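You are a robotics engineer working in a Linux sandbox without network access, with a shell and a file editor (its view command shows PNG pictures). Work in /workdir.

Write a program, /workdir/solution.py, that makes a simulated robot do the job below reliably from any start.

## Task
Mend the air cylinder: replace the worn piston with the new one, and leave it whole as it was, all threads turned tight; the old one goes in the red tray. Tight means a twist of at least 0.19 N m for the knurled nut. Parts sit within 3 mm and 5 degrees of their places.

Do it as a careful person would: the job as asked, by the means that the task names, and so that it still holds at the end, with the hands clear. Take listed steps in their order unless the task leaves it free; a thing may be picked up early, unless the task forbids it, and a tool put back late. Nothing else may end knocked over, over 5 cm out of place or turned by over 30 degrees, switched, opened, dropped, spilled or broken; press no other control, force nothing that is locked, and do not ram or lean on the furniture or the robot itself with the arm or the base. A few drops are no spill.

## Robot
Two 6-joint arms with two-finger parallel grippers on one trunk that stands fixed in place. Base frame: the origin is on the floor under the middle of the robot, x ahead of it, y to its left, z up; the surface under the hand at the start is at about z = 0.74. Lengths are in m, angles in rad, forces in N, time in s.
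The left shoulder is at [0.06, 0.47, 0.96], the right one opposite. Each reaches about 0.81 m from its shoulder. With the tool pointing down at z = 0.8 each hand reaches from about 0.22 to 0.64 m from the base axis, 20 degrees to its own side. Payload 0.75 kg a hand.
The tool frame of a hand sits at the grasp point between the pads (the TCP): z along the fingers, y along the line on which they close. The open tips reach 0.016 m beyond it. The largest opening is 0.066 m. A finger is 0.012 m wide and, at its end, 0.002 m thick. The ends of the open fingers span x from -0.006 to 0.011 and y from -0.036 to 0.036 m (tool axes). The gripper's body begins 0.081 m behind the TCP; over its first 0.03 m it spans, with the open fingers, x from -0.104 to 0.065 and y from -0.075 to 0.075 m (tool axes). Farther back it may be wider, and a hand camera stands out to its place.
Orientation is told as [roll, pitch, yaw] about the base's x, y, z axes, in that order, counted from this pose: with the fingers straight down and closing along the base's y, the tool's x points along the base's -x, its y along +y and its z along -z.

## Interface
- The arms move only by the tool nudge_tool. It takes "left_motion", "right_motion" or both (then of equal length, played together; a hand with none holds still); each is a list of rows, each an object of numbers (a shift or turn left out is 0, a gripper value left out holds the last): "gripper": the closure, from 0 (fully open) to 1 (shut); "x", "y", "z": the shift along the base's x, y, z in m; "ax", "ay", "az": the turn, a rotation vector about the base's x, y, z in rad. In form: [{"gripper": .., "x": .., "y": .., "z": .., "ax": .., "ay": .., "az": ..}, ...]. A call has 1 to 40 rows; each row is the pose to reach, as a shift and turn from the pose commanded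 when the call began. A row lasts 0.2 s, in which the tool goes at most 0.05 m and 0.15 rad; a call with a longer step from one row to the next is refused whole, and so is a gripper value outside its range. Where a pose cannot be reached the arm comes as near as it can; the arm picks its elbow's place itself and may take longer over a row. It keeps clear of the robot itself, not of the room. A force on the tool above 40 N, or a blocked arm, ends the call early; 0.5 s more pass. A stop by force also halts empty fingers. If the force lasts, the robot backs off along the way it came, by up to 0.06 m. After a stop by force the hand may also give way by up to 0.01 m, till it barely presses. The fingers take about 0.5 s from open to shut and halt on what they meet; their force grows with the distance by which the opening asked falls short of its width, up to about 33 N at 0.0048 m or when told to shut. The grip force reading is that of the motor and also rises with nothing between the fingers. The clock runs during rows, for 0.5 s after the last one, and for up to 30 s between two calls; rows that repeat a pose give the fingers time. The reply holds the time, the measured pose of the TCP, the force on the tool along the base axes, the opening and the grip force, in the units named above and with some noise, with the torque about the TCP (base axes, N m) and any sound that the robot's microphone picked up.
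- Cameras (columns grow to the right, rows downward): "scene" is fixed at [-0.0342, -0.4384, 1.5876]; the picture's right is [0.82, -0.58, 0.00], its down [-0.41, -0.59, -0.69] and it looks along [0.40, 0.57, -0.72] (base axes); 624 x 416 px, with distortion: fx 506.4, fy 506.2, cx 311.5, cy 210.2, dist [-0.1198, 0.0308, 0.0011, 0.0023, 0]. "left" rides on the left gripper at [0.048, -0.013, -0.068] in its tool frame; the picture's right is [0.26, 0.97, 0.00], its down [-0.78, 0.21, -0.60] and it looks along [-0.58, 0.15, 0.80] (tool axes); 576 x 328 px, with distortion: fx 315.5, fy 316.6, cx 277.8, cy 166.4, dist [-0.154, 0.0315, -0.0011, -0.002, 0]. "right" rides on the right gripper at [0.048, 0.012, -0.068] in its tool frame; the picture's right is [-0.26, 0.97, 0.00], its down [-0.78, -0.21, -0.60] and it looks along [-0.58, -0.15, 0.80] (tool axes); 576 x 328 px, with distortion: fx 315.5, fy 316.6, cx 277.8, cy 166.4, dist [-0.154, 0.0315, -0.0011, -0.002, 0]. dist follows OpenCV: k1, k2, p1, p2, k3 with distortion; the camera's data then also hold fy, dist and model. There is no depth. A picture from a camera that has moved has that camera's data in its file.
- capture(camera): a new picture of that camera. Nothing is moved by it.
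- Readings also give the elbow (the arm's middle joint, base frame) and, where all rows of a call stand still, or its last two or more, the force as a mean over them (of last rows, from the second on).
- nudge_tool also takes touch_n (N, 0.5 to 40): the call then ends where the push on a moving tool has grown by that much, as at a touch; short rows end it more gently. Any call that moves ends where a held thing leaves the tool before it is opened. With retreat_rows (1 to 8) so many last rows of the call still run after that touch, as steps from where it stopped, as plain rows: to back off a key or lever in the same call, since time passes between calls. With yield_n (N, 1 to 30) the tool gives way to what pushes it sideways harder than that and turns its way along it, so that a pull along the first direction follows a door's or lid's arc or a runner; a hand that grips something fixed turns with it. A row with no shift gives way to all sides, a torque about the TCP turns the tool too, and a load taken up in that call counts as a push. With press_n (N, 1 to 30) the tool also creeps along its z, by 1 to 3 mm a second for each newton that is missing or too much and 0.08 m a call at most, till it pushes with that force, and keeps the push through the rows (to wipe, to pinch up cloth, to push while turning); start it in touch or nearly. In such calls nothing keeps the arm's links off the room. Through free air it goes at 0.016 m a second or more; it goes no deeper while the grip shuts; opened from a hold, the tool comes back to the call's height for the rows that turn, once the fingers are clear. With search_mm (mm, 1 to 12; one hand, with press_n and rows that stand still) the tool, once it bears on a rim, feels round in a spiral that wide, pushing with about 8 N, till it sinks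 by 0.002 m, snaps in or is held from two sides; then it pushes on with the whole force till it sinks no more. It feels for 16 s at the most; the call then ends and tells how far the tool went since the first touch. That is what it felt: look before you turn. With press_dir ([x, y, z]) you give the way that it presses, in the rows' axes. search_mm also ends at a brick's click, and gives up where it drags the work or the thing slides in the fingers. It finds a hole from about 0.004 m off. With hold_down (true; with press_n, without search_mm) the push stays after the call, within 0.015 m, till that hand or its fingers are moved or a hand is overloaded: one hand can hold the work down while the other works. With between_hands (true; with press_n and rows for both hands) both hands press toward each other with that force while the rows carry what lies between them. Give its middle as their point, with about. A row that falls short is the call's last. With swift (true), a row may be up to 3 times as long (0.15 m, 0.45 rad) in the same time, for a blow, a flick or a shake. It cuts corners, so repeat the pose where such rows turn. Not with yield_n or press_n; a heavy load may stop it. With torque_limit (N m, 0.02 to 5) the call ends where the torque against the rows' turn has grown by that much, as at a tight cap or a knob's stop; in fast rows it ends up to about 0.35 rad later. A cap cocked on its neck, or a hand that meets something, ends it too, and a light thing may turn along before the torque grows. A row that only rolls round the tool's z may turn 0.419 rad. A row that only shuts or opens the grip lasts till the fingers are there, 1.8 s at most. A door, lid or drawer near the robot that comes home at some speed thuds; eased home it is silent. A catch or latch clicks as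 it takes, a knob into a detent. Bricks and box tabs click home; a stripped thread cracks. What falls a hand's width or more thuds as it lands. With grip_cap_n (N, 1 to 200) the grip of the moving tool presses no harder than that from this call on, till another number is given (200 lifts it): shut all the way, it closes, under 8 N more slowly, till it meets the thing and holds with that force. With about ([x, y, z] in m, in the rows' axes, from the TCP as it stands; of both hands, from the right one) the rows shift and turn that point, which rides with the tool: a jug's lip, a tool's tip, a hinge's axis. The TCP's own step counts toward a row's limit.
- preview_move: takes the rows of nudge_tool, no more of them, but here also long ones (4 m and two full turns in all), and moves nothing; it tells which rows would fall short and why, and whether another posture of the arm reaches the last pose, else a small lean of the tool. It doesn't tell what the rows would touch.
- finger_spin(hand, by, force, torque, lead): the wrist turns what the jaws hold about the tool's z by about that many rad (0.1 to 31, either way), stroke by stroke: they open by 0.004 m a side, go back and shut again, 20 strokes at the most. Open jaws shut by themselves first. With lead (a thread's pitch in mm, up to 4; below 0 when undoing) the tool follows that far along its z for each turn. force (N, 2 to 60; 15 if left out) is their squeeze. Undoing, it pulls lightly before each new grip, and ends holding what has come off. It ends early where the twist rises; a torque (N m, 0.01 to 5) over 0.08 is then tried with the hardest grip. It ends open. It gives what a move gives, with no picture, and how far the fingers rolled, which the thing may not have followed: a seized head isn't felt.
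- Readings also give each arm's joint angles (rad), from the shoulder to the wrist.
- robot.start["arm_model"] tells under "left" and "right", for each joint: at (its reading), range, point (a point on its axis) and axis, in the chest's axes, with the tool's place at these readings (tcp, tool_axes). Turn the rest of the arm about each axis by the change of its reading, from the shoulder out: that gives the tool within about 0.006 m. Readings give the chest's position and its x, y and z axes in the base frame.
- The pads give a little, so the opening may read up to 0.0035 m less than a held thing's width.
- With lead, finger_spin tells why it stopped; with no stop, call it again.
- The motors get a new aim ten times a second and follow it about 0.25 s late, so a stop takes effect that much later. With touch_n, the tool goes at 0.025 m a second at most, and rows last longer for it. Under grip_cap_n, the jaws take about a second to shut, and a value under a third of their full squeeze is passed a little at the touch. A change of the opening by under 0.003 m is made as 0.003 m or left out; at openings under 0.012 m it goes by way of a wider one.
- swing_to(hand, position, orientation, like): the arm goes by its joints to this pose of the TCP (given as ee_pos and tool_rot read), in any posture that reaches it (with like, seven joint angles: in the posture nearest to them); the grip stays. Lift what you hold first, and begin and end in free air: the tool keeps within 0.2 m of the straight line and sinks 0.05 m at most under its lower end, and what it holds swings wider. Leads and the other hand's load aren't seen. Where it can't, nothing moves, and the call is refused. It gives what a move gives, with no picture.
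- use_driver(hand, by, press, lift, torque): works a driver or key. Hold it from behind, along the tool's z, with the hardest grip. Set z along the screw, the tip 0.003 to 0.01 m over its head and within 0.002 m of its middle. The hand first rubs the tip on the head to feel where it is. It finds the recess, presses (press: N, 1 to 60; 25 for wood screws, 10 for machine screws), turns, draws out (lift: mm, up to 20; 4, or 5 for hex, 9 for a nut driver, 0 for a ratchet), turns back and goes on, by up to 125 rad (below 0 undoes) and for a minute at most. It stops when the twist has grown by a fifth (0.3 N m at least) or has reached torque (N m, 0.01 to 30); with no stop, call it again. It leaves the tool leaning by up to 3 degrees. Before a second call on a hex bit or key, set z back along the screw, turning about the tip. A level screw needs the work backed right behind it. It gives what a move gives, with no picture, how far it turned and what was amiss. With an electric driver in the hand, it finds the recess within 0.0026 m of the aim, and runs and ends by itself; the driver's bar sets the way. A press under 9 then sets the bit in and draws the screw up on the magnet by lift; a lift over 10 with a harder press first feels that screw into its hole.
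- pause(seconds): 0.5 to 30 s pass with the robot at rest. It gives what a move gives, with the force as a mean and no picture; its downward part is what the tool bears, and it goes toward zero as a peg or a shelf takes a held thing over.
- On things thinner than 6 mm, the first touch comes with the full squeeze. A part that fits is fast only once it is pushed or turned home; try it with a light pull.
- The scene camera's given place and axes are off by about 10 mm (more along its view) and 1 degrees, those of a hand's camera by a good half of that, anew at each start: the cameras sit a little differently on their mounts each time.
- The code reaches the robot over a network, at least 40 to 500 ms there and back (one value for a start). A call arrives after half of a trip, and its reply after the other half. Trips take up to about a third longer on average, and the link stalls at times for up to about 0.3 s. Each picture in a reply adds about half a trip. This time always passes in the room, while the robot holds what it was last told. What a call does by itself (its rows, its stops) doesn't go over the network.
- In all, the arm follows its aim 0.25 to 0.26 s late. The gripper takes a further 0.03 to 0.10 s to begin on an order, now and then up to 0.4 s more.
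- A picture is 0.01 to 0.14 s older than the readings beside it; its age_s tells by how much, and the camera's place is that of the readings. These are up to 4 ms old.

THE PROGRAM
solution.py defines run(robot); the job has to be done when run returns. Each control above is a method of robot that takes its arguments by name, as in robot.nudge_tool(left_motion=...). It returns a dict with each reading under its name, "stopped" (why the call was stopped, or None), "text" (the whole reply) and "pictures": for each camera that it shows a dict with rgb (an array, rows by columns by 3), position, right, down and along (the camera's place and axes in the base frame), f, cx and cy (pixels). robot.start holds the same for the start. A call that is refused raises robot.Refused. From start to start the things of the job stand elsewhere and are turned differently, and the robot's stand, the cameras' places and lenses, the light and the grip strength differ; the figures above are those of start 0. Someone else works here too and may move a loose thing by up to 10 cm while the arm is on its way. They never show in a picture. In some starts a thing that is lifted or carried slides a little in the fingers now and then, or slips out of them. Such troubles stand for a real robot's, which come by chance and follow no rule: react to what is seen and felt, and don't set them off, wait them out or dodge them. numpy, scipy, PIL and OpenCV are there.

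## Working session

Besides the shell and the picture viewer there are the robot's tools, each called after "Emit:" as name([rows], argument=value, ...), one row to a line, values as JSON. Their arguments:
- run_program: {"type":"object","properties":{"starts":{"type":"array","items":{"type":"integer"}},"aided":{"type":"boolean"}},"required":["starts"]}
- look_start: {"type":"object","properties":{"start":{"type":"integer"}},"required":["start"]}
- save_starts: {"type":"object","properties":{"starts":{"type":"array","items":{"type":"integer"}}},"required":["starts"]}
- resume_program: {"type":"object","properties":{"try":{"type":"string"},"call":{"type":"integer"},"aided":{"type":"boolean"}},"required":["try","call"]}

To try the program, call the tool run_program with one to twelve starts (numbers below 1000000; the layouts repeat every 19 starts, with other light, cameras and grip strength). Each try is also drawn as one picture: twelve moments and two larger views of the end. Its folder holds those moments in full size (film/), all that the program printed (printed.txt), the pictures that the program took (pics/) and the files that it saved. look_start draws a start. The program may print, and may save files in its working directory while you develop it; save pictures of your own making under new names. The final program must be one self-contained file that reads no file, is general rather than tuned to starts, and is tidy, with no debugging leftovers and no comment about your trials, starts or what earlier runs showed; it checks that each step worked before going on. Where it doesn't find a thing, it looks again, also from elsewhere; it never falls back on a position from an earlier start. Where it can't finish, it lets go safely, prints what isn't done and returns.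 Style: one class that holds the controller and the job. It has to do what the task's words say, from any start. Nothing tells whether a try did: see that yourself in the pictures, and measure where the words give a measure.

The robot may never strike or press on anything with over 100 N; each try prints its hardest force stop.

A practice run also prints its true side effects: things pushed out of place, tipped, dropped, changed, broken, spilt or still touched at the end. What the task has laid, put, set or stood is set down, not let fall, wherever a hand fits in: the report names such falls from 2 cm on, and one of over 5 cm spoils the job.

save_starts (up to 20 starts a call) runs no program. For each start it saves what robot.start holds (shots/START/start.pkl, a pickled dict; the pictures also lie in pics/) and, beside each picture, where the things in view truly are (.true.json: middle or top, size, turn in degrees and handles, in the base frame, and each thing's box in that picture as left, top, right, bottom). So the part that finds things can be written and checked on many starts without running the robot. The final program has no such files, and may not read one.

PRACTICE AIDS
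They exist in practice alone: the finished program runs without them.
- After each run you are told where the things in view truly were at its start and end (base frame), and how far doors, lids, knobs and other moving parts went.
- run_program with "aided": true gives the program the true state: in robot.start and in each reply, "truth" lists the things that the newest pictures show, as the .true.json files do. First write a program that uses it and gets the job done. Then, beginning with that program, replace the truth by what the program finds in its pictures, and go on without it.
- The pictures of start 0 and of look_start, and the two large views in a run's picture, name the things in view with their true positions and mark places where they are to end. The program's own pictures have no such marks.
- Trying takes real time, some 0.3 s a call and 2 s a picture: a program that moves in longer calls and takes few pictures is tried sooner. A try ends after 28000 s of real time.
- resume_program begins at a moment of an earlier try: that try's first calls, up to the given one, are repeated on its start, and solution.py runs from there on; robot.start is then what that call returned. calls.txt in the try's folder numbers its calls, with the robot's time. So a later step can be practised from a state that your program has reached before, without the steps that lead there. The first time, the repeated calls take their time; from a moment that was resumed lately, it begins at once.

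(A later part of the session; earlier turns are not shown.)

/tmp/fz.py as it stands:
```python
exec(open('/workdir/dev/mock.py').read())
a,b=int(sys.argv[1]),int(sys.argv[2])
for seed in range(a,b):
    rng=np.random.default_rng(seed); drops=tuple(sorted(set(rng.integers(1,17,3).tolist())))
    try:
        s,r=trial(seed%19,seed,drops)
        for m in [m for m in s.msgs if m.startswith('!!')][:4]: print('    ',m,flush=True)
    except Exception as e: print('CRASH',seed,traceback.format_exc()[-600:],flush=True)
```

View /tmp/g.png

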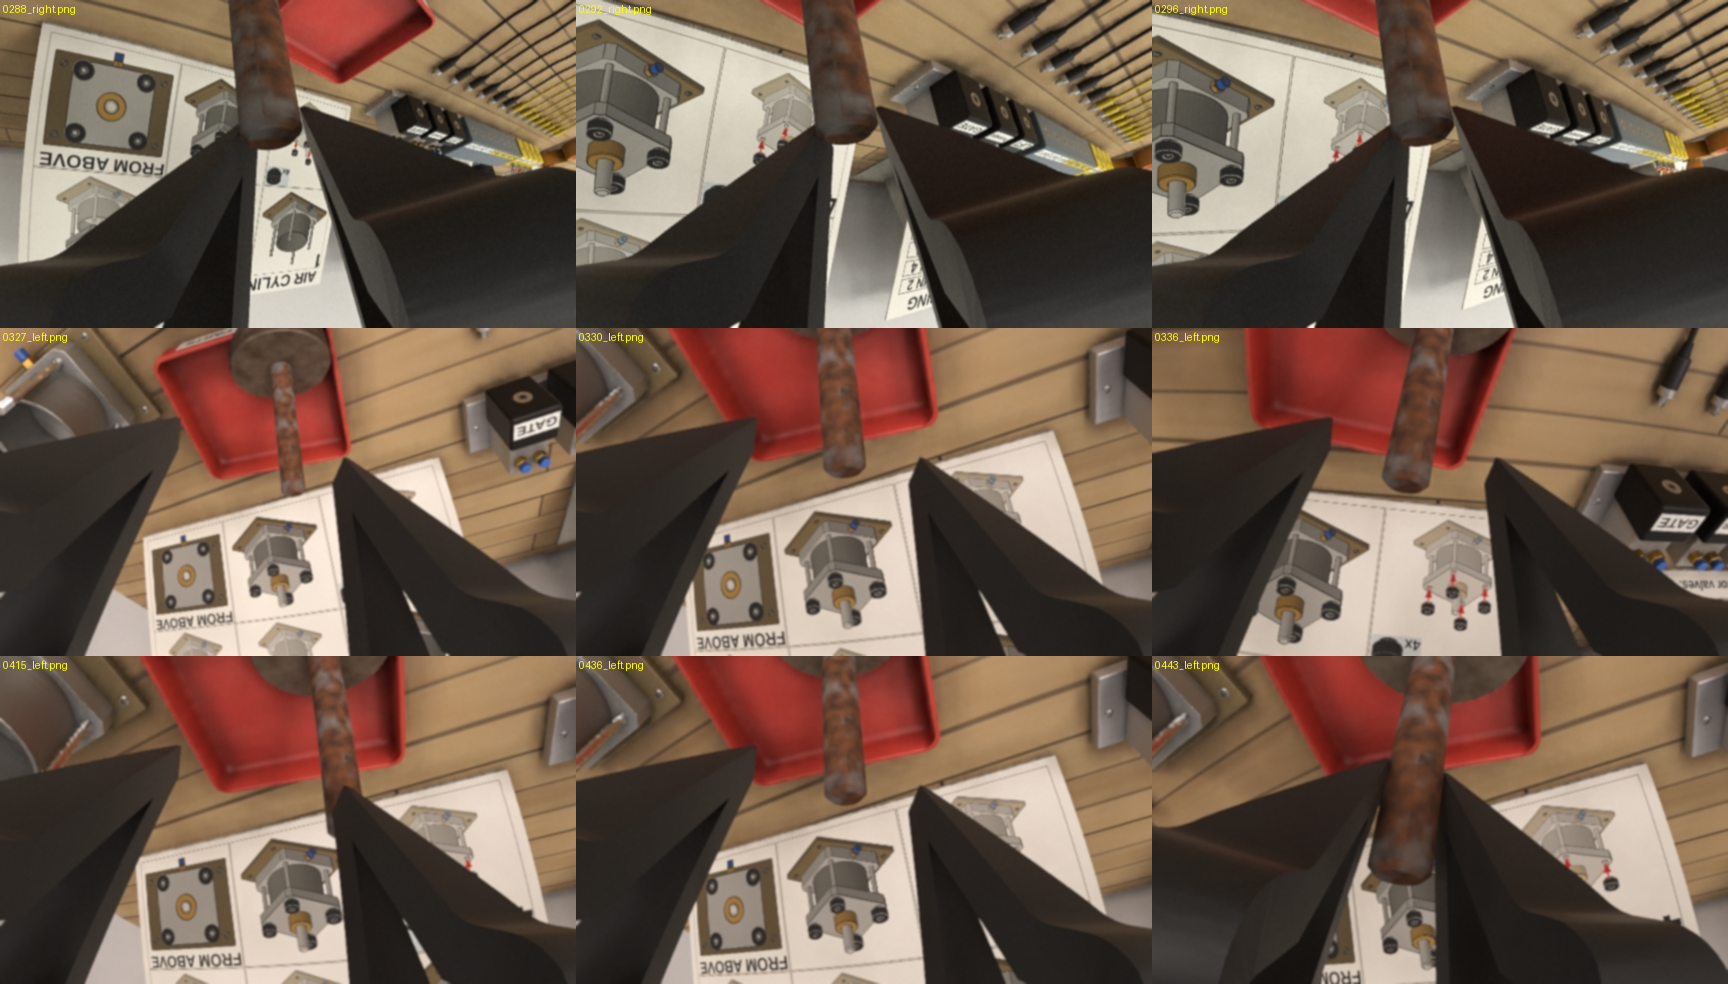

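```bash
cd /workdir && awk '/#504 t/{f=1} /pass_rim/{if(f) exit} f' runs/035_start116/dev.log | cut -c1-280 | sed 's/\[(0.*)\] //' ; echo; grep -B5 -A8 '^!! #' runs/035_start138/dev.log | cut -c1-220| sed 's/\[(0.*)\] //'; echo; awk '/#52[0-9] /{f=1} /#553 /{f=0} f' runs/035_start145/dev.log | cut -c1-200 | sed 's/\[(0.*)\] //' | head -20; sed -n 14,60p src/a_geom.py; grep -n "def forward" -A60 src/a_geom.py | cut -d- -f2-
```

```text
!! #504 t=1266.9 nudge_tool | heard: thud / stopped in row 9 (right hand): the held thing left the tool; the commanded pose is now the measured one
!! RECOVER the nut slipped out of the fingers | persist attempt run_on travel cross rise rise move follow follow send
 #510 near nut None NONE err [-78.8  71.2   0.5] tilt 0.0/180
 #510 scan right nut [] [148.5  47.8 -98. ] err [-5.5 -2.2  0.5] tilt 0.0/180
 #514 near nut [155.3  47.  -80.3] err [ 1.3 -2.9  1.2] tilt 179.9/180
 #519 near nut [156.   46.9 -80.4] err [ 2.  -3.   1.1] tilt 179.8/180
 #519 located nut right lean 0.00 [155.3  47.  -80.3]
  #522 r rise 0.032 pos -0.3 -0.4 26.0 | tilt 0.74 q7 -1.75 | lag 0 -16 9 4 -2 4 | F 4.5 1.2 -1.4 Mz 0.04 | open 0.0238 33.1
  #523 grip nut 0.58 42 13 contact [ 4.2  0.  12.3] axis [ 0.637 -0.001] at [156.5  45.9 -53. ] err [ 1.5 -2.6  1.5] tilt 177.0/180 F [4.5, 1.2, -1.4]
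 #525 set_down nut [  96.8 -117.8  -98. ] clear 35.6
  #530 grip nut 0.62 45 13 contact [ 5.   0.3 10.7] axis [ 0.676 -0.003] at [ 106.3 -111.8  -45. ] err [-1.2 -1.4  3.1] tilt 102.4/102 F [1.4, 0.7, -0.1]
  #531 r release z=2.5 tip 1.78 pos 480.6 -284.3 761.4 | tilt 0.62 q7 0.03 | lag -2 7 8 0 -9 -1 | F 3.9 1.9 9.1 Mz -0.04 | open 0.0238 33.2
!! RECOVER a pose is out of the right arm's reach | persist attempt locate locate travel cross rise rise move follow follow solve
!! RECOVER a pose is out of the right arm's reach | persist attempt locate locate travel cross rise rise move follow follow solve
!! RECOVER a pose is out of the right arm's reach | persist attempt locate locate travel cross rise rise move follow follow solve
 #545 near nut [ 108.3 -106.6  -84.1] err [-1.5  0.   1.9] tilt 90.1/90
 #545 located nut right lean 0.00 [ 108.2 -111.4  -80. ]
!! RECOVER a pose is out of the right arm's reach | persist attempt pick move follow follow solve
!! RECOVER a pose is out of the right arm's reach | persist attempt locate locate travel cross move follow follow solve
 #557 near nut [ 109.  -110.3  -85.1] err [-0.8 -3.6  0.9] tilt 90.1/90
 #557 located nut right lean 0.00 [ 108.3 -106.6  -84.1]
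  #560 r rise 0.032 pos -0.3 0.6 29.1 | tilt 0.62 q7 -1.38 | lag -1 -9 4 -2 -2 3 | F 0.9 0.3 -2.1 Mz 0.01 | open 0.0238 33.6
  #561 grip nut 0.81 50 7 contact [ 3.6  0.  11.7] axis [0.848 0.013] at [ 109.9 -108.7  -54.4] err [-0.9 -3.   1.6] tilt 90.3/90 F [0.9, 0.3, -2.1]
 #563 set_down nut [  96.8 -127.8  -98. ] clear 42.2
  #568 grip nut 0.72 43 13 contact [ 3.9  0.1 11.3] axis [0.869 0.012] at [ 100.5 -125.   -60.4] err [-0.8 -1.4  1.3] tilt 24.8/22 F [2.3, 1.6, -1.0]
  #569 r release z=3.0 tip 1.58 pos 471.0 -301.6 767.0 | tilt 0.53 q7 -0.03 | lag 4 10 3 -54 -2 56 | F -2.0 0.8 4.5 Mz 0.01 | open 0.0238 33.0
 #575 near nut [ 107.6 -119.2  -85.4] err [-2.1 -1.8  0.6] tilt 90.0/90
 #575 located nut right lean 0.00 [ 110.5 -123.8  -82.6]
  #578 r rise 0.032 pos -0.7 0.1 28.2 | tilt 0.76 q7 0.06 | lag 0 -11 1 1 5 3 | F 0.1 0.9 -1.8 Mz -0.02 | open 0.0231 32.7
  #579 grip nut 0.65 34 13 contact [4.  0.1 5.7] axis [0.522 0.004] at [ 108.5 -120.6  -58.4] err [-2.9 -3.1 -0.2] tilt 74.8/90 F [0.1, 0.9, -1.8]
 #581 set_down nut [  96.8 -127.8  -98. ] clear 42.2
  #585 grip nut 0.88 52 7 contact [2.  0.1 5.6] axis [0.733 0.008] at [ 101.1 -126.2  -65.3] err [-1.  -2.   0.9] tilt 15.6/16 F [-2.8, -1.2, 0.0]
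  #586 r release z=1.2 tip 0.21 pos 477.7 -296.7 757.4 | tilt 0.61 q7 0.03 | lag 0 2 16 -1 -8 -1 | F -5.1 -1.8 0.8 Mz 0.02 | open 0.0231 33.1
 #592 near nut [ 103.  -125.5  -97.4] err [-1.  -2.5  0.1] tilt 0.0/0
 #592 located nut right lean 0.00 home
  #595 r rise 0.030 pos 0.6 0.6 27.9 | tilt 0.00 q7 0.02 | lag 0 -9 3 -2 2 4 | F 1.9 1.5 -1.2 Mz 0.01 | open 0.0233 32.3
  #596 grip nut 0.77 46 7 contact [4.1 0.  5.7] axis [-0.012  0.003] at [ 103.  -123.9  -68.5] err [-1.9 -1.9  1. ] tilt 0.7/1 F [1.9, 1.5, -1.2]
  #600 grip nut 0.72 43 13 contact [ 4.1 -0.1  5.7] axis [-0.016 -0.002] at [  36.1 -106.2   33.2] err [-1.8 -0.3  1.7] tilt 0.6/1 F [0.5, 0.5, -0.6]
  #600 sight right True 0.86 96 0.2 0.5 0.1 0.4 2.3 -1.2
  #602 grip nut 0.80 48 7 contact [ 4.1 -0.   5.7] axis [-0.02  -0.004] at [ 37.2 -38.9  20.6] err [-0.7 -0.9  1.1] tilt 0.4/1 F [-1.1, -1.4, -1.2]
  #602 sight right False 0.80 56 0.1 0.2 -0.3 0.0 2.9 -1.5

 #314 near new piston [ -88.9  173.9 -100.6] err [-4.6 -0.9 -2.1] tilt 0.3/0
 #314 located new piston right lean 0.07 home
  #317 r rise 0.030 pos 1.5 1.7 31.3 | tilt 0.07 q7 -0.02 | lag 1 -7 9 0 -1 2 | F -1.1 -2.7 -4.7 Mz -0.01 | open 0.0154 32.7
  #318 grip new piston 0.70 84 13 contact [-1.2 -0.2 -2.1] axis [0.579 0.004] at [-58.8 236.2 -39. ] err [ 6.5 23.  12.2] tilt 39.6/0 F [-1.1, -2.7, -4.7]
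 #320 set_down new piston [  95.8 -199.1  -98. ] clear 19.0
!! #323 t=822.0 nudge_tool | right hand out of reach, approached as far as the arm can: row 20 (row 20: joint 5 at its end (1 is at the shoulder); short by 0.008 m and 0.017 rad)
!! RECOVER the right arm was held up | persist attempt put_aside set_down set_down travel cross move follow follow
  #344 r release z=5.5 tip 0.08 pos 469.7 -336.8 843.7 | tilt 0.53 q7 -0.01 | lag 0 17 4 0 -15 0 | F 0.4 -0.3 11.1 Mz 0.02 | open 0.0154 32.6
 #349 near new piston None NONE err [54.6  9.6  7.7] tilt 4.9/0
 #349 scan right new piston None 
 #353 scan right new piston [  60.8 -193.   -99.9] err [ 4.8  0.9 -1.4] tilt 0.1/0
 #355 near new piston [  61.1 -193.5  -99.1] err [ 5.3  0.6 -0.6] tilt 0.1/0
 #355 located new piston right lean 0.00 home
  #358 r rise 0.030 pos -0.4 -0.7 27.6 | tilt 0.00 q7 -0.01 | lag 1 -6 -5 0 5 -1 | F 0.8 0.3 -5.5 Mz -0.02 | open 0.0154 33.2

  #520 r stroke 2.9 h=4.0 pos 0.1 0.3 22.4 | tilt 0.00 q7 2.89 | lag 0 4 -2 -1 5 8 | F 3.3 2.3 -0.6 Mz 0.01 | open 0.0232 32.7
  #524 r stroke 2.9 h=2.9 pos 0.0 0.1 22.9 | tilt 0.00 q7 2.89 | lag 0 5 -1 0 3 8 | F 1.9 1.6 -1.1 Mz 0.0 | open 0.0232 33.4
  #528 r stroke 2.9 h=1.7 pos -0.1 -0.1 22.1 | tilt 0.00 q7 2.89 | lag -1 4 -1 1 3 9 | F 0.2 0.9 0.0 Mz 0.08 | open 0.0232 33.3
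  #532 r stroke 2.9 h=0.6 pos 0.3 0.1 23.3 | tilt 0.00 q7 2.89 | lag 0 5 0 0 1 9 | F 0.1 0.5 0.2 Mz 0.06 | open 0.0232 32.8
  #538 sight right True 0.83 351 0.1 -0.1 0.1 -0.7 -0.2 -4.4
 #538 near nut [-38.  -38.1   0.2] err [-0.  -0.1 -0.3] tilt 0.1/0
 #538 located nut right lean 0.00 [-38.  -38.    0.6]
 #545 near nut [ 52.2 319.3 -98.6] err [-3.8  0.3 
 #545 located nut left lean 0.58 home
  #548 l rise 0.030 pos 1.0 0.4 28.6 | tilt 0.57 q7 -0.06 | lag 0 -7 2 18 8 22 | F -0.2 -1.2 -2.1 Mz -0.02 | open 0.0234 33.1
  #549 grip nut 0.71 50 13 contact [ 0.6 -0.1  8. ] axis [-0.549 -0.008] at [ 54.1 318.9 -69.5] err [-2.9 -0.1 -1. ] tilt 0.4/0 F [-0.2, -1.2, -2.1]
from scipy.spatial.transform import Rotation

HANDS = ("left", "right")
TRIES = 12
JOINTS = [0, 1, 3, 4, 5, 6]                   # the readings hold one joint that does not move
TOOL_DOWN = np.diag([-1.0, 1.0, -1.0])
UP = np.array([0.0, 0.0, 1.0])
COMPASS = np.array([(np.cos(angle), np.sin(angle), 0.0) for angle in np.arange(16) * np.pi / 8])
TABLE = 0.74
CELL = 0.005
GRID = np.stack(np.meshgrid(np.arange(0.1, 0.8, CELL), np.arange(-0.55, 0.55, CELL), 0.0, indexing="ij"), -1)[:, :, 0]
WRIST = 0.2                                   # from the wrist's centre to the TCP
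FULL_OPENING = 0.066
TIP = 0.016                                   # from the TCP to the fingers' ends
FINGER = np.array([(-0.0017, 0, 0.016), (0.0082, 0, 0.016), (0.0082, 0.002, 0.016), (-0.0017, 0.002, 0.016),
                   (0.0142, 0.002, -0.014), (0.0142, 0.015, -0.014), (-0.0196, 0.0049, -0.034), (-0.032, 0.008, -0.068),
                   (0.021, 0.06, -0.014), (-0.032, 0.06, -0.068), (0.025, 0.008, -0.05)])
STRAIGHT_ELBOW = 0.23
STRETCH = 0.6                                 # the farthest that the wrist is taken from the shoulder

STRENGTH = 1.16                               # the moment, in kg m, that the shoulder is asked to lift
MAX_LEAN = 0.65                               # beyond it, a part is set down on the way and gripped anew

# The joints rest short of their command by a sag, give or take their friction;
# at the shoulder, both grow with its moment.
SAG = np.array([0.0, 0.0, -0.0075, 0.0, -0.001, 0.0])
SAG_BY_MOMENT = np.array([0.0, -0.0245, 0.0, 0.0, 0.0, 0.0])
FRICTION = np.array([0.0015, 0.0, 0.005, 0.0, 0.0, 0.0])
FRICTION_BY_MOMENT = np.array([0.0, 0.016, 0.0, 0.0, 0.0, 0.0])
STIFFNESS = np.array([86.0, 250.0, 250.0, 60.0, 100.0, 7.7])

SWINGS = np.array([0.0, -0.5, 0.5, -1.0, 1.0, -1.5, 1.5, -2.1, 2.1, -2.7, 2.7])     # turns of the hand to choose from
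SWEEP = 2.9                                   # half of the wrist's stroke on a nut
STROKE_OPENING = 0.031                        # clears both the nut and the piston rod
SNUG, ENOUGH, TIGHT = 0.13, 0.26, 0.32        # twists as the wrist feels them, its own friction included


# ---------------------------------------------------------------------------------- geometry

def turn(vector):
    """The rotation matrix of a rotation vector."""
    return cv2.Rodrigues(np.asarray(vector, float))[0]


def turn_vector(matrix):
    return Rotation.from_matrix(matrix).as_rotvec()

203:def forward(arm, angles):
    """The tool's pose at these joint angles, and its Jacobian."""
    pose, axes, points = np.eye(4), [], []
    for axis, point, angle in zip(arm.axes, arm.points, angles - arm.zero):
        axes.append(pose[:3, :3] @ axis)
        points.append(apply(pose, point))
        rotation = turn(axis * angle)
        pose = pose @ frame(point - rotation @ point, rotation)
    pose = pose @ arm.tool
    axes = np.array(axes)
    return pose, np.r_[np.cross(axes, pose[:3, 3] - np.array(points)).T, axes.T]


def pose_error(goal, pose):
    return np.r_[goal[:3, 3] - pose[:3, 3], turn_vector(goal[:3, :3] @ pose[:3, :3].T)]


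def short_steps(arm, commands):
    """The commands, with more between them where a step would be too long for a row."""
    steps = [arm.command]
    for command in commands:
        way = pose_error(forward(arm, command)[0], forward(arm, steps[-1])[0])
        steps += list(np.linspace(steps[-1], command, int(max(norm(way[:3]) / 0.046, norm(way[3:]) / 0.14)) + 2)[1:])
    return steps[1:]


def backward(arm, goal, angles):
    """Joint angles for a tool pose, starting from the given ones, and the error that is left.

    Where the wrist is nearly straight, the tool may tilt a little, so that the forearm need not spin round.
    """
    for _ in range(40):
        pose, jacobian = forward(arm, angles)
        error, slack = pose_error(goal, pose), 0.1 * max(1 - (angles[4] / 0.3) ** 2, 0)
        weighted, spring = jacobian.T * (100, 100, 100, 1, 1, 1), np.diag((0, 0, 0, slack ** 2, 0, 0))
        step = np.linalg.solve(weighted @ jacobian + spring + 1e-6 * np.eye(6), weighted @ error - spring @ angles)
        if np.abs(step).max() < 4e-6:
            break
        angles = np.clip(angles + step * min(1.0, 0.4 / np.abs(step).max()), *arm.limits)
    return angles, max(norm(error[:3]), norm(error[3:]) - 0.7 * slack)
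```

```bash
pkill -f fz.py; cd /workdir; wc -l src/*.py; cat /tmp/fz/a.txt /tmp/fz/b.txt | grep -c ok; cat /tmp/fz/a.txt /tmp/fz/b.txt | grep FAIL | cut -c1-200
```

```text
  243 src/a_geom.py
  431 src/b_vision.py
  107 src/c_parts.py
  384 src/d_ctrl.py
  785 src/e_job.py
 1950 total
48
== layout 0 seed 1007 drops (1, 2, 12) FAIL there is no room to grip the nut clock 337 picks 12 cpu 91
== layout 6 seed 1013 drops (3, 8, 13) FAIL there is no room to grip the nut clock 505 picks 14 cpu 62
== layout 7 seed 1014 drops (7, 8, 10) FAIL the new piston is not to be found clock 1377 picks 8 cpu 114
== layout 11 seed 1018 drops (3, 10, 15) FAIL there is no room to grip the nut clock 1289 picks 26 cpu 65
== layout 12 seed 1019 drops (2, 4, 6) FAIL there is no room to grip the nut clock 561 picks 13 cpu 38
== layout 15 seed 1060 drops (2, 9, 16) FAIL a pose is out of the left arm's reach clock 545 picks 13 cpu 74
== layout 1 seed 1065 drops (7, 15, 16) FAIL the worn piston is not to be found clock 1453 picks 7 cpu 268
== layout 12 seed 1076 drops (6, 8, 15) FAIL there is no room to grip the worn piston clock 697 picks 17 cpu 44
== layout 15 seed 1079 drops (2, 7, 16) FAIL there is no room to grip the nut clock 453 picks 13 cpu 29
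== layout 0 seed 1083 drops (4, 7, 9) FAIL a pose is out of the right arm's reach clock 618 picks 5 cpu 36
== layout 10 seed 1093 drops (2, 12, 14) FAIL there is no room to grip the nut clock 1324 picks 23 cpu 99
```

```bash
cd /workdir; sed -n 1,520p src/e_job.py
```

```text
    # ------------------------------------------------------------------------------ finding things

    def note_bench(self, view):
        self.bench |= is_bench(top_view(view, TABLE), self.cylinder[:3, 3])
        cells = cv2.findNonZero(cv2.morphologyEx(self.bench.astype(np.uint8), cv2.MORPH_OPEN, np.ones((9, 9))))
        if cells is not None:
            whole = cv2.fillConvexPoly(np.zeros(self.bench.shape, np.uint8), cv2.convexHull(cells), 1)
            self.inland = cv2.distanceTransform(whole, cv2.DIST_L2, 5) * CELL

    def sweep(self, middle, radius):
        """Pictures of the bench round a point: from above it, from afar, then from all round."""
        for step in [np.zeros(3)] + [radius * heading(angle) for angle in np.arange(6) * np.pi / 3]:
            point = np.r_[np.clip((middle + step)[0], 0.28, 0.56), np.clip((middle + step)[1], -0.35, 0.35), TABLE]
            hand = min(HANDS, key=lambda hand: norm(point - self.shoulder(hand)))
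            if any(arm.part for arm in self.arms.values()):
                break
            self.travel(hand, self.view_pose(hand, point, 0.28), FULL_OPENING)
            yield self.look(hand)
            if not step.any():
                yield from self.overview()

    def find_cylinder(self):
        """Find the cylinder in an overview, and confirm it from close by with both hands."""
        middle = (self.shoulder("left") + self.shoulder("right")) / 2 + (0.36, 0, 0)
        for view in chain(self.overview(), [self.start_view()], self.sweep(middle, 0.17)):
            places = scan_places(view, TABLE + HEAD_TOP, middle, 0.35)
            for yaws in ((0,), np.arange(1, 12) * np.pi / 12):
                poses = [frame(place, turn(yaw * UP)) for place in places for yaw in yaws]
                fit = fit_standing(view, self.cylinder_shapes(), poses, 22, [0.01, 0.01, 0.015, 0.03, 0.03, 0.1])
                if fit.score > 0.6 and fit.count > 300:
                    self.cylinder = levelled(fit.place, TABLE + HEAD_TOP)
                    for part in self.nuts + [self.head, self.worn]:
                        part.pose = self.cylinder @ part.seat
                    if all(self.calibrate_arm(hand) for hand in HANDS):
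                        return
                    for arm in self.arms.values():
                        arm.sightings, arm.errors, arm.covariance = [], np.zeros(15), np.linalg.inv(arm.belief)
                    break
        raise RuntimeError("the cylinder is not to be found")

    def covers(self, part):
        return [(self.cylinder_shapes(), self.cylinder)] + self.loose_shapes(part)

    def unhidden(self, view, nut, height):
        """The pixels in which a nut at this height could show."""
        others = [(other.shapes, other.pose) for other in self.nuts if other is not nut]
        return (view.free > 0) & ~covered(view, self.covers(nut) if height < TABLE + 0.04 else others)

    def plausibility(self, view, part, height, wrong=()):
        """A measure, 0 to 1, for poses at this height: can the part be there, off the wrong points; does it look so?"""
        bench = bench_colour(view, self.cylinder[:3, 3])
        usable = self.unhidden(view, part, height) if part.name == "nut" else None

        def measure(pose):
            middle, outline = apply(pose, part.contact * UP), apply(pose, part.outline)
            away = middle - self.cylinder[:3, 3]
            if away[0] > 0.25 or abs(away[1]) > 0.37 or norm(away[:2]) > 0.39:
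                return 0.0
            if any(norm((middle - point)[:2]) < 0.012 for point in wrong):
                return 0.0
            if height > TABLE + 0.04 and apart(pose, self.cylinder) > 0.065:
                return 0.0
            if agrees(part, pose) and is_sound(part):
                return 1.0
            if gaps(outline, [(BODY + COVER * self.head.seated, self.cylinder)]).min() < -0.008:
                return 0.0
            return float(has_tone(view, part, pose, bench)) if usable is None else darkness(view, part, pose, usable)

        return measure

    def fit_resting(self, view, part, points, stance, reach, wrong=()):
        """The best fit of a part that rests in this stance within reach, in pixels, of one of these level points."""
        (tilt, leeway), spin = stance, bearing((self.cylinder if part.pose is None else part.pose)[:3, 0])
        yaws = np.arange(0, 2 * np.pi, 3 * part.swing / np.sin(tilt)) if tilt else part.yaws
        spread = spread_about(frame(part.contact * UP, turn((0, -tilt, 0))),
                              [0.006, 0.006, 0.001 + 0.04 * leeway, leeway, leeway, 0.2])
        things, plausibility, fits = self.covers(part), self.plausibility(view, part, points[0][2], wrong), []
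        for some in np.array_split(yaws, 4 if tilt else 1):
            poses = [resting(part, point, turn((spin + yaw) * UP) @ turn((0, tilt, 0)))
                     for point, yaw in product(points, some)]
            fits.append(fit_standing(view, part.shapes, poses, reach, spread, things, plausibility))
            fits[-1].score -= 0.4 * leeway
        return max(fits, key=merit)

    def spot_nut(self, view, nut, wrong):
        """About where a view shows a nut that has strayed, on the bench or on the head, or None."""
        away = (GRID - self.cylinder[:3, 3])[..., :2]
        radius, strayed = np.linalg.norm(away, axis=-1), np.linalg.norm((GRID - middle_of(nut))[..., :2], axis=-1)
        on_head = GRID[(np.abs(away).max(-1) < 0.05) & (radius > 0.027)] + self.cylinder[2, 3] * UP
        near = (self.inland > 0) & (away[..., 0] < 0.19) & (radius < 0.35) & (strayed < 0.18 + 0.08 * nut.searches)
        best = (0.55, None)
        for points in filter(len, (GRID[near] + TABLE * UP, on_head)):
            score = spottiness(view, points, self.unhidden(view, nut, points[0, 2]))
            score -= 0.5 * np.linalg.norm(points - middle_of(nut), axis=1)
            for point in wrong:
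                score[np.linalg.norm((points - point)[:, :2], axis=1) < 0.015] = 0
            if score.max() > best[0]:
                peak = (score > score.max() - 0.1) & (np.linalg.norm(points - points[score.argmax()], axis=1) < 0.015)
                best = (score.max(), frame(points[peak].mean(0)))
        return best[1]

    def scan(self, view, part, wrong=(), stances=3):
        """The pose of a part that is somewhere in a view, on the bench or on the cylinder, or None."""
        if part.name == "nut":
            return self.spot_nut(view, part, wrong)
        for stance in part.stances[:stances]:
            middle, radius = (self.cylinder, 0.42) if stance is part.stances[0] else (part.pose, 0.2)
            levels = [scan_places(view, TABLE, middle[:3, 3], radius)]
            if part.dropped:
                steps = (-0.033, 0, 0.033)
                levels.append(apply(self.cylinder, list(product(steps, steps, [part.ledge + part.foot]))))
            for points in filter(len, levels):
                fit = self.fit_resting(view, part, points, stance, 22, wrong)
                if fit.score > 0.62 and merit(fit) > part.least:
                    return fit.place
        return None

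    def fit_near(self, view, part):
        """The pose of a part near its last known place, on the cylinder or on the bench, or None."""
        heights, fits = [TABLE], []
        if apart(part.pose, self.cylinder) < 0.09:
            for height in part.stops:
                fits.append(fit_standing(view, part.shapes[part.sunk:], [raised(self.cylinder @ part.seat, height)], 0,
                                         [0.0007, 0.0007, 0.003, 0.015, 0.015, 0.02], self.covers(part)))
                fits[-1].score += 0.08
            heights.append(self.cylinder[2, 3] + part.ledge + part.foot)
        if max([fit.score for fit in fits], default=0) < 0.8:
            options = [self.fit_resting(view, part, [np.r_[middle_of(part)[:2], height]], stance, 50)
                       for height, stance in product(heights, part.stances)]
            if tilt_of(part.pose) > 0.08 and part.name != "nut":
                options.append(fit_standing(view, part.shapes, [part.pose], 50, [0.005] * 3 + [0.05] * 3,
                                            self.covers(part), self.plausibility(view, part, TABLE)))
                options[-1].score -= 0.05
            fit = max(options, key=merit)
            fits.append(fit if merit(fit) > part.least else no_fit(None))
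        fit = max(fits, key=lambda fit: fit.score * (fit.count > 25))
        return fit.place if fit.score > (0.56 if part.dropped else 0.6) and fit.count > 25 else None

    def look_pose(self, hand, part, lean):
        """A pose short of the grip on a part and clear of all else, from which the hand's camera sees all of it."""
        grasp, things = self.grasp_pose(hand, part, lean), self.obstacles(part)
        if not is_upright(part.pose) or abs(slant(inverse(grasp) @ part.pose) - lean) > 0.25:
            pose = grasp @ frame((0, 0, -0.045))
        else:
            pose = shifted(grasp, 0.05 * UP - part.contact * (0.2 + np.sin(tilt_of(grasp))) * heading(yaw_of(grasp)))
        pose = self.reachable(hand, pose)
        while gaps(apply(pose, part.hand), things).min() < 0.003:
            pose = self.reachable(hand, raised(pose, 0.01))
        return pose

    def locate(self, part, plan):
        """Bring a hand above a part and fix the part's pose; returns the plan made for it there."""
        part.seated, known, wrong = False, part.pose, []
        views = chain(self.sweep(part.pose[:3, 3], 0.12), self.sweep(self.cylinder[:3, 3], 0.24))
        try:
            for _ in range(12):
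                trip = plan(part) if is_sound(part) else self.trip_to_look(part)
                self.travel(trip.hand, self.look_pose(trip.hand, part, min(trip.lean, MAX_LEAN)), part.span + 0.004)
                view = self.look(trip.hand)
                if apart(part.pose, self.cylinder) < 0.09:
                    self.sight_cylinder(view)
                pose = self.fit_near(view, part)
                if pose is not None:
                    known, part.searches = pose, 0
                    if agrees(part, pose):
                        return trip
                else:
                    wrong += [middle_of(part)] * (part.pose is not known)
                    part.pose = known
                    scans = (self.scan(other, part, wrong) for other in chain([view], views))
                    pose = next((found for found in scans if found is not None), None)
                    if pose is None:
                        break
                    part.dropped |= part.name == "nut"
                part.pose = pose
        finally:
            part.pose = known
        part.searches += 1
        raise RuntimeError("the %s is not to be found" % part.name)

    def blanked(self, view):
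        """The view without the worn piston, whose colour is much like the bench's."""
        corners = apply(inverse(view.pose) @ self.worn.pose, 1.08 * self.worn.shapes[0].corners)
        view.free[silhouette(view, [corners])] = 0
        return view

    def watch(self):
        """Note from afar whether the tray or the new piston has been moved."""
        views = self.overview()
        if on_bench(self.new):
            places = [scan_places(view, TABLE, self.new.pose[:3, 3], 0.16) for view in views]
            fit = max([self.fit_resting(view, self.new, points, self.new.stances[0], 22)
                       for view, points in zip(views, places) if len(points)] + [no_fit(None)], key=merit)
            if fit.score > 0.7 and 0.008 < apart(fit.place, self.new.pose) < 0.13:
                self.new.pose = fit.place
        pose = fit_tray([self.blanked(view) for view in views], self.tray[:3, 3], self.tray)
        self.tray = self.tray if pose is None else pose

    def find_tray(self, views):
        """Fix the tray's pose from these views, or from more if they leave it in doubt."""
        middle = (self.cylinder if self.tray is None else self.tray)[:3, 3]
        for more in chain([[]], ([view] for view in self.sweep(middle, 0.2))):
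            views = views + more
            pose = fit_tray([self.blanked(view) for view in views], middle, self.tray)
            if pose is not None:
                self.tray = pose
                return
        raise RuntimeError("the red tray is not to be found")

    # ------------------------------------------------------------------------------ planning

    def obstacles(self, part):
        return self.covers(part) + [(TRAY, self.tray)]

    def height_on_seat(self, part, pose=None):
        """How far above its seat a part is, or infinity if it is not on that seat's axis."""
        seat, pose = self.cylinder @ part.seat, part.pose if pose is None else pose
        if pose is None or apart(pose, seat) > 0.003 or pose[2, 3] < seat[2, 3] - 0.005 or not is_upright(pose):
            return np.inf
        return pose[2, 3] - seat[2, 3]

    def on_axis(self, part, pose=None):
        return self.height_on_seat(part, pose) < np.inf

    def home(self, part):
        """Where a part is to end."""
        return raised(self.tray, TRAY_FLOOR) if part is self.worn else self.cylinder @ part.seat

    def lean_at(self, hand, part, pose, lifting):
        """The least lean with which an arm takes a part from this pose, or only lowers it there."""
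        lift, sway = 0.03, 0.0
        if self.on_axis(part, pose):
            pose, lift, sway, lifting = self.cylinder @ part.seat, part.draw, part.sway, True
        point = pose[:3, 3] + (part.tips + TIP) * UP
        return max(self.least_lean(hand, point + lift * UP) + sway,
                   self.least_lean(hand, point, part.weight * lifting), 0.0)

    def trip(self, part, start, end):
        """The arm and the lean that serve best to take a part from one pose to another."""
        trips = []
        for hand, arm in self.arms.items():
            lean = max(self.lean_at(hand, part, start, True), self.lean_at(hand, part, end, False))
            past_rod = heading(self.outward(hand, self.cylinder[:3, 3])) @ self.cylinder[:3, :3] @ part.seat[:3, 3]
            cost = (lean * (1 + 30 * max(past_rod, 0)) + 0.1 * norm(start[:3, 3] - self.shoulder(hand))
                    + 0.5 * max(norm(end[:2, 3] - self.shoulder(hand)[:2]) - 0.56, 0)
                    + 0.015 * arm.parked + 0.05 * arm.setbacks)
            trips.append(Record(hand=hand, lean=lean, cost=cost, place=end, home=False))
        return min(trips, key=lambda trip: trip.cost)

    def trip_to_look(self, part):
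        return self.trip(part, part.pose, part.pose)

    def trip_aside(self, part):
        """The trip to that free place which makes both it and the later trip home easiest."""
        options = []
        for place in self.free_places(part, self.cylinder):
            there, onward = self.trip(part, part.pose, place), self.trip(part, place, self.home(part))
            there.cost += (onward.cost + 2 * max(onward.lean - MAX_LEAN, 0) + self.exposure(part, place)
                           + 0.3 * abs(apart(place, self.cylinder) - part.away))
            there.onward = onward.lean
            options.append(there)
        if not options:
            raise RuntimeError("there is no free place for the %s" % part.name)
        return min(options, key=lambda trip: trip.cost)

    def trip_home(self, part):
        """The trip home or, where that takes too much lean, to a place from which it takes less."""
        direct = self.trip(part, part.pose, self.home(part))
        direct.home = True
        if direct.lean > MAX_LEAN:
            with suppress(RuntimeError):
                aside = self.trip_aside(part)
                if aside.onward < direct.lean - 0.1:
                    return aside
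        return direct

    def exposure(self, part, place):
        """A cost for places so near the bench's edge that a part which falls there might go over it."""
        return 2 * max(part.margin - self.inland[cell_of(place[:3, 3])], 0)

    def grasp_pose(self, hand, part, lean):
        """The tool's pose for gripping a part, clear of other things; after setbacks, another than the best."""
        out, things, fitted = self.outward(hand, part.pose[:3, 3]), self.obstacles(part), self.on_axis(part)
        if part is self.head:
            askew = bearing(part.pose[:3, 0]) - bearing(self.cylinder[:3, 0])
            yaws = [self.outward(hand, self.cylinder[:3, 3]) + askew]
        else:
            yaws = [out] if fitted else out + SWINGS[np.abs(SWINGS) * lean < 0.25]
        poses = [self.reachable(hand, gripping(part, tool_pose(UP, yaw, lean)[:3, :3]), middle_of(part))
                 for yaw in yaws]
        poses.sort(key=lambda pose: round(crowding(part, pose, things) + 0.01 * (tilt_of(pose) - lean), 3))
        if fitted:
            return poses[0]
        options = (pose for pose in chain(poses * bool(is_upright(part.pose)), self.other_grasps(hand, part))
                   if gaps(apply(pose, part.hand[4:]), things).min() > 0.002 and self.can_reach(hand, pose))
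        return [poses[0], *islice(options, 1 + self.arms[hand].setbacks // 2)][-1]

    def other_grasps(self, hand, part):
        """Grips from all sides on a fallen or cramped part: first those that have room and let it be stood up."""
        things, axis, options = self.obstacles(part), part.pose[:3, 2], []
        for yaw, lean, side in product(bearing(axis) + np.arange(16) * np.pi / 8, (0.06, 0.35, 0.62, 0.75), (1, -1)):
            along = tool_pose(UP, yaw, lean)[:3, 2]
            across = side * np.cross(along, axis) / max(norm(np.cross(along, axis)), 1e-9)
            if abs(across[2]) < 0.36 and across.any():
                pose = gripping(part, np.c_[np.cross(across, along), across, along])
                held = slant(inverse(pose) @ part.pose)
                cost = crowding(part, pose, things) + crowding(part, pose @ frame((0, 0, -0.045)), things)
                cost += 0.02 * abs(held - np.clip(held, *part.leans)) + 0.02 * abs(across[2]) + 0.003 * lean
                options.append((cost + 0.001 * angle_between(pose, self.true_pose(hand)), pose))
        yield from (pose for _, pose in sorted(options, key=lambda option: option[0]))

    def carrying(self, hand, target, yaw=None):
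        """The tool's pose that puts the held part at the target; a round part may be turned to suit the yaw."""
        arm = self.arms[hand]
        pose = target @ inverse(arm.grip)
        if arm.part is not self.head:
            yaw = self.outward(hand, target[:3, 3]) if yaw is None else yaw
            pose = turned_about(pose, target[:3, 3], (yaw - yaw_of(pose)) * UP)
        return self.reachable(hand, pose, apply(target, arm.part.foot * UP))

    def placing(self, hand, place, yaw):
        """The tool's pose that rests the held part on a place: upright if it can lean so far, else on side or top."""
        arm = self.arms[hand]
        wanted = wrap(slant(arm.grip) - np.array([0, 1, -1, 2]) * np.pi / 2)
        leans = wanted.clip(*arm.part.leans)
        lean = leans[np.abs(wanted - leans).clip(min=0.4).argmin()]
        axes = (tool_pose(UP, yaw, lean) @ arm.grip)[:3, :3]
        return resting(arm.part, apply(place, arm.part.foot * UP), axes) @ inverse(arm.grip)

    def free_places(self, part, near):
        """Poses in which the part would stand on bare bench, clear of all else, the nearest to a pose first."""
        cells = GRID[::2, ::2] + TABLE * UP
        room = cv2.distanceTransform(self.bench.astype(np.uint8), cv2.DIST_L2, 5)[::2, ::2] * CELL
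        beside = np.abs(cells[..., 1] - self.cylinder[1, 3]) < 0.365 - max(part.half, 0.04)
        ahead = (cells[..., 0] > 0.26 + part.half / 2) & (cells[..., 0] < self.cylinder[0, 3] + 0.1)
        cells = cells[(room > max(part.half, 0.03)) & beside & ahead]
        things = self.obstacles(part) + [(shapes, pose) for shapes, pose in self.reserved if shapes is not part.shapes]
        cells = cells[gaps(cells + 0.008 * UP, things) > max(part.half + 0.012, 0.04)]
        corners = (part.shapes[0].corners[::2] * (1, 1, 0) + 0.008 * UP) @ self.cylinder[:3, :3].T
        cells = cells[gaps(cells[:, None] + corners, things).min(1) > 0.01] - part.foot * UP
        order = np.linalg.norm(cells - near[:3, 3], axis=1).argsort()
        return [frame(cell, self.cylinder[:3, :3]) for cell in cells[order]]

    # ------------------------------------------------------------------------------ handling

    def pick(self, hand, part, lean):
        """Grip a located part and lift it free."""
        arm, fitted = self.arms[hand], self.on_axis(part)
        if fitted and part.name == "nut":
            self.unscrew(hand, part)
        else:
            grasp = self.grasp_pose(hand, part, lean)
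            if not fitted and gaps(apply(grasp, part.hand), [(self.cylinder_shapes(), self.cylinder)]).min() < 0:
                raise RuntimeError("there is no room to grip the %s" % part.name)
            above = self.reachable(hand, raised(grasp, 0.03))
            if angle_between(above, self.true_pose(hand)) > 0.6:
                self.travel(hand, above)
            self.move(hand, above, grasp, speed=0.06, opening=part.span, learn=True)
            self.set_opening(hand, 0.0)
        if not self.holds(hand, part):
            raise RuntimeError("the fingers missed the %s" % part.name)
        grip = inverse(self.true_pose(hand)) @ part.pose
        arm.part, arm.load = part, part.weight
        for other in self.arms.values():
            other.setbacks = 0
        arm.grip = shifted(grip, (0, -apply(grip, part.contact * UP)[1], 0))
        pose = self.true_pose(hand)
        nearer = max(self.moment(hand, pose, arm.load) - arm.strength - 0.02, 0) / 2
        if nearer and not fitted:
            self.move(hand, shifted(pose, -nearer * heading(self.outward(hand, pose[:3, 3]))), speed=0.03)
        lift = 0.03 if is_upright(part.pose) else 0.02 + part.contact
        if fitted and part.name == "nut":
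            self.move(hand, *self.side_way(hand, yaw_of(pose) - self.outward(hand, part.pose[:3, 3])), speed=0.06)
        else:
            self.rise(hand, max(part.draw - self.height_on_seat(part), lift), 0.04)
        self.measure_grip(hand)

    def measure_grip(self, hand):
        """See how the held part now lies in the fingers; returns the picture."""
        arm, view = self.arms[hand], self.look(hand)
        part, back = arm.part, inverse(self.mount(hand))
        contact = apply(arm.grip, part.contact * UP)
        spread = spread_about(inverse(arm.grip) @ frame(contact), [0.003, 0.0008, 0.003, 0.02, part.swing, 0.02])

        def edges_at(pose):
            return visible_edges(view, part.shapes, pose)

        guesses = [back @ turned_about(arm.grip, contact, (0, step * part.swing, 0))
                   for step in (0, -1, 1, -2, 2, -3, 3)]
        fits = [fit_edges(view, edges_at, guess, spread, (6, 4, 3, 2, 2)) for guess in guesses]
        if max(fit.score for fit in fits) < 0.75:
            guesses = [back @ shifted(turned_about(arm.grip, contact, (0, angle, 0)), slide * UP)
                       for angle in np.arange(-0.9, 0.91, part.swing) for slide in (-0.004, 0, 0.004, 0.008)]
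            fits += [fit_edges(view, edges_at, guess, spread) for guess in slide_edges(view, edges_at, guesses, 24, 6)]
        fit = max(fits, key=merit)
        if fit.score > 0.45:
            arm.grip = inverse(back) @ fit.pose
            part.pose = self.true_pose(hand) @ arm.grip
        return view

    def release(self, hand):
        """Hand the part's weight over, open the fingers and draw them off."""
        arm = self.arms[hand]
        part, arm.load = arm.part, 0.0
        if part.weight:
            self.move(hand, self.true_pose(hand))
        arm.part, part.dropped = None, False
        self.set_opening(hand, part.span)
        self.rise(hand, 0.05)

    def set_down(self, hand, place, yaw, leeway=0.007):
        """Lower the held part onto a place and release it; a place where that fails is not used again."""
        def hovering(height):
            return self.reachable(hand, raised(self.placing(hand, place, yaw), height), place[:3, 3] + height * UP)

        part = self.arms[hand].part
        try:
            self.travel(hand, hovering(0.035))
            self.measure_grip(hand)
            for _ in range(2):
                self.move(hand, hovering(-0.002), speed=0.03)
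                if heights_of(part).min() < place[2, 3] + part.foot + leeway:
                    return self.release(hand)
            raise RuntimeError("something is in the way of the %s" % part.name)
        finally:
            if self.arms[hand].part and apart(part.pose, place) < 0.03:
                self.bench &= np.linalg.norm((GRID - place[:3, 3])[..., :2], axis=-1) > 0.01

    def put_aside(self, hand, near):
        """Rest the held part on a free place near a pose, with room for the next grip, which may have to right it."""
        self.watch()
        arm, best = self.arms[hand], (np.inf, None, None)
        things = self.obstacles(arm.part)
        for place, swing in product(self.free_places(arm.part, near), SWINGS):
            yaw = self.outward(hand, place[:3, 3]) + swing
            cost = apart(place, near) + 0.02 * abs(swing) + self.exposure(arm.part, place)
            if cost < best[0]:
                poses = [self.placing(hand, place, yaw)]
                rest = poses[0] @ arm.grip
                if not is_upright(rest):
                    poses.append(tool_pose(place[:3, 3] + TIP * UP, bearing(-rest[:3, 2]), arm.part.leans[1]))
                elif arm.part is not self.head:
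                    lean = self.lean_at(hand, arm.part, place, False)
                    poses.append(tool_pose(apply(place, (arm.part.tips + TIP) * UP), yaw, lean))
                excess = max(max(self.stretch(hand, pose) for pose in poses) - STRETCH, 0)
                clearance = gaps(apply(rest, arm.part.outline), things).min()
                cost += 5 * excess + np.interp(clearance, (0, 0.008, 0.02), (0.5, 0.03, 0))
                if excess < 0.03 and cost < best[0]:
                    cost += 20 * sum(crowding(arm.part, pose, things) for pose in poses)
                    leant = (self.reachable(hand, pose, place[:3, 3]) for pose in poses)
                    if cost < best[0] and self.can_reach(hand, *leant):
                        best = (cost, place, yaw)
        if best[1] is None:
            raise RuntimeError("there is no free place for the %s" % arm.part.name)
        self.set_down(hand, *best[1:])

    def let_go(self, hand):
        """Lower the held part onto whatever is under it, and release it."""
        arm = self.arms[hand]
        with suppress(RuntimeError):
            drop = heights_of(arm.part).min() - TABLE
            for _ in range(int(drop / 0.008) + 2):
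                goal = raised(self.true_pose(hand), -0.008)
                self.move(hand, goal, speed=0.04)
                if self.true_pose(hand)[2, 3] > goal[2, 3] + 0.006:
                    break
        if arm.part:
            self.release(hand)

    def back_out(self, hand):
        """Lift the held part clear of where it is, and see how it lies in the fingers."""
        part = self.arms[hand].part
        over = self.cylinder[2, 3] + part.seat[2, 3] + part.draw - part.pose[2, 3]
        self.rise(hand, max(over, 0.01) if apart(part.pose, self.cylinder) < 0.09 else 0.02, 0.04)
        self.measure_grip(hand)

    def recover(self):
        """After a mishap, stand whatever the hands still hold on the bench and draw them off."""
        for hand, arm in self.arms.items():
            for _ in range(2):
                with suppress(RuntimeError):
                    if arm.part:
                        self.back_out(hand)
                        self.put_aside(hand, arm.part.pose)
            with suppress(RuntimeError):
                if arm.part:
                    self.let_go(hand)
                elif not arm.parked:
                    arm.setbacks += 1
                    self.anchor(hand)
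                    self.set_opening(hand, max(self.opening(hand) + 0.008, STROKE_OPENING))
                    self.rise(hand, 0.05)

    def persist(self, attempt, aim):
        """Repeat an attempt, recovering from mishaps, till it tells that it has succeeded."""
        for _ in range(TRIES):
            trouble = "it did not work to " + aim
            try:
                if attempt():
                    return
            except RuntimeError as mishap:
                trouble = mishap
                self.recover()
            if any(part.searches > 2 for part in self.parts):
                break
        raise RuntimeError(trouble)

    def bring(self, part, plan, arrived, put_home=None):
        """Take a part to where it belongs, as often as it takes for it to be seen there."""
        def attempt():
            there = is_sound(part) and arrived()
            trip = self.locate(part, self.trip_to_look if there else plan)
            if is_sound(part) and arrived():
                return True
            if not there:
                self.pick(trip.hand, part, trip.lean)
                if trip.home and abs(slant(self.arms[trip.hand].grip) - trip.lean) < 0.3:
                    put_home(trip.hand, part)
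                else:
```

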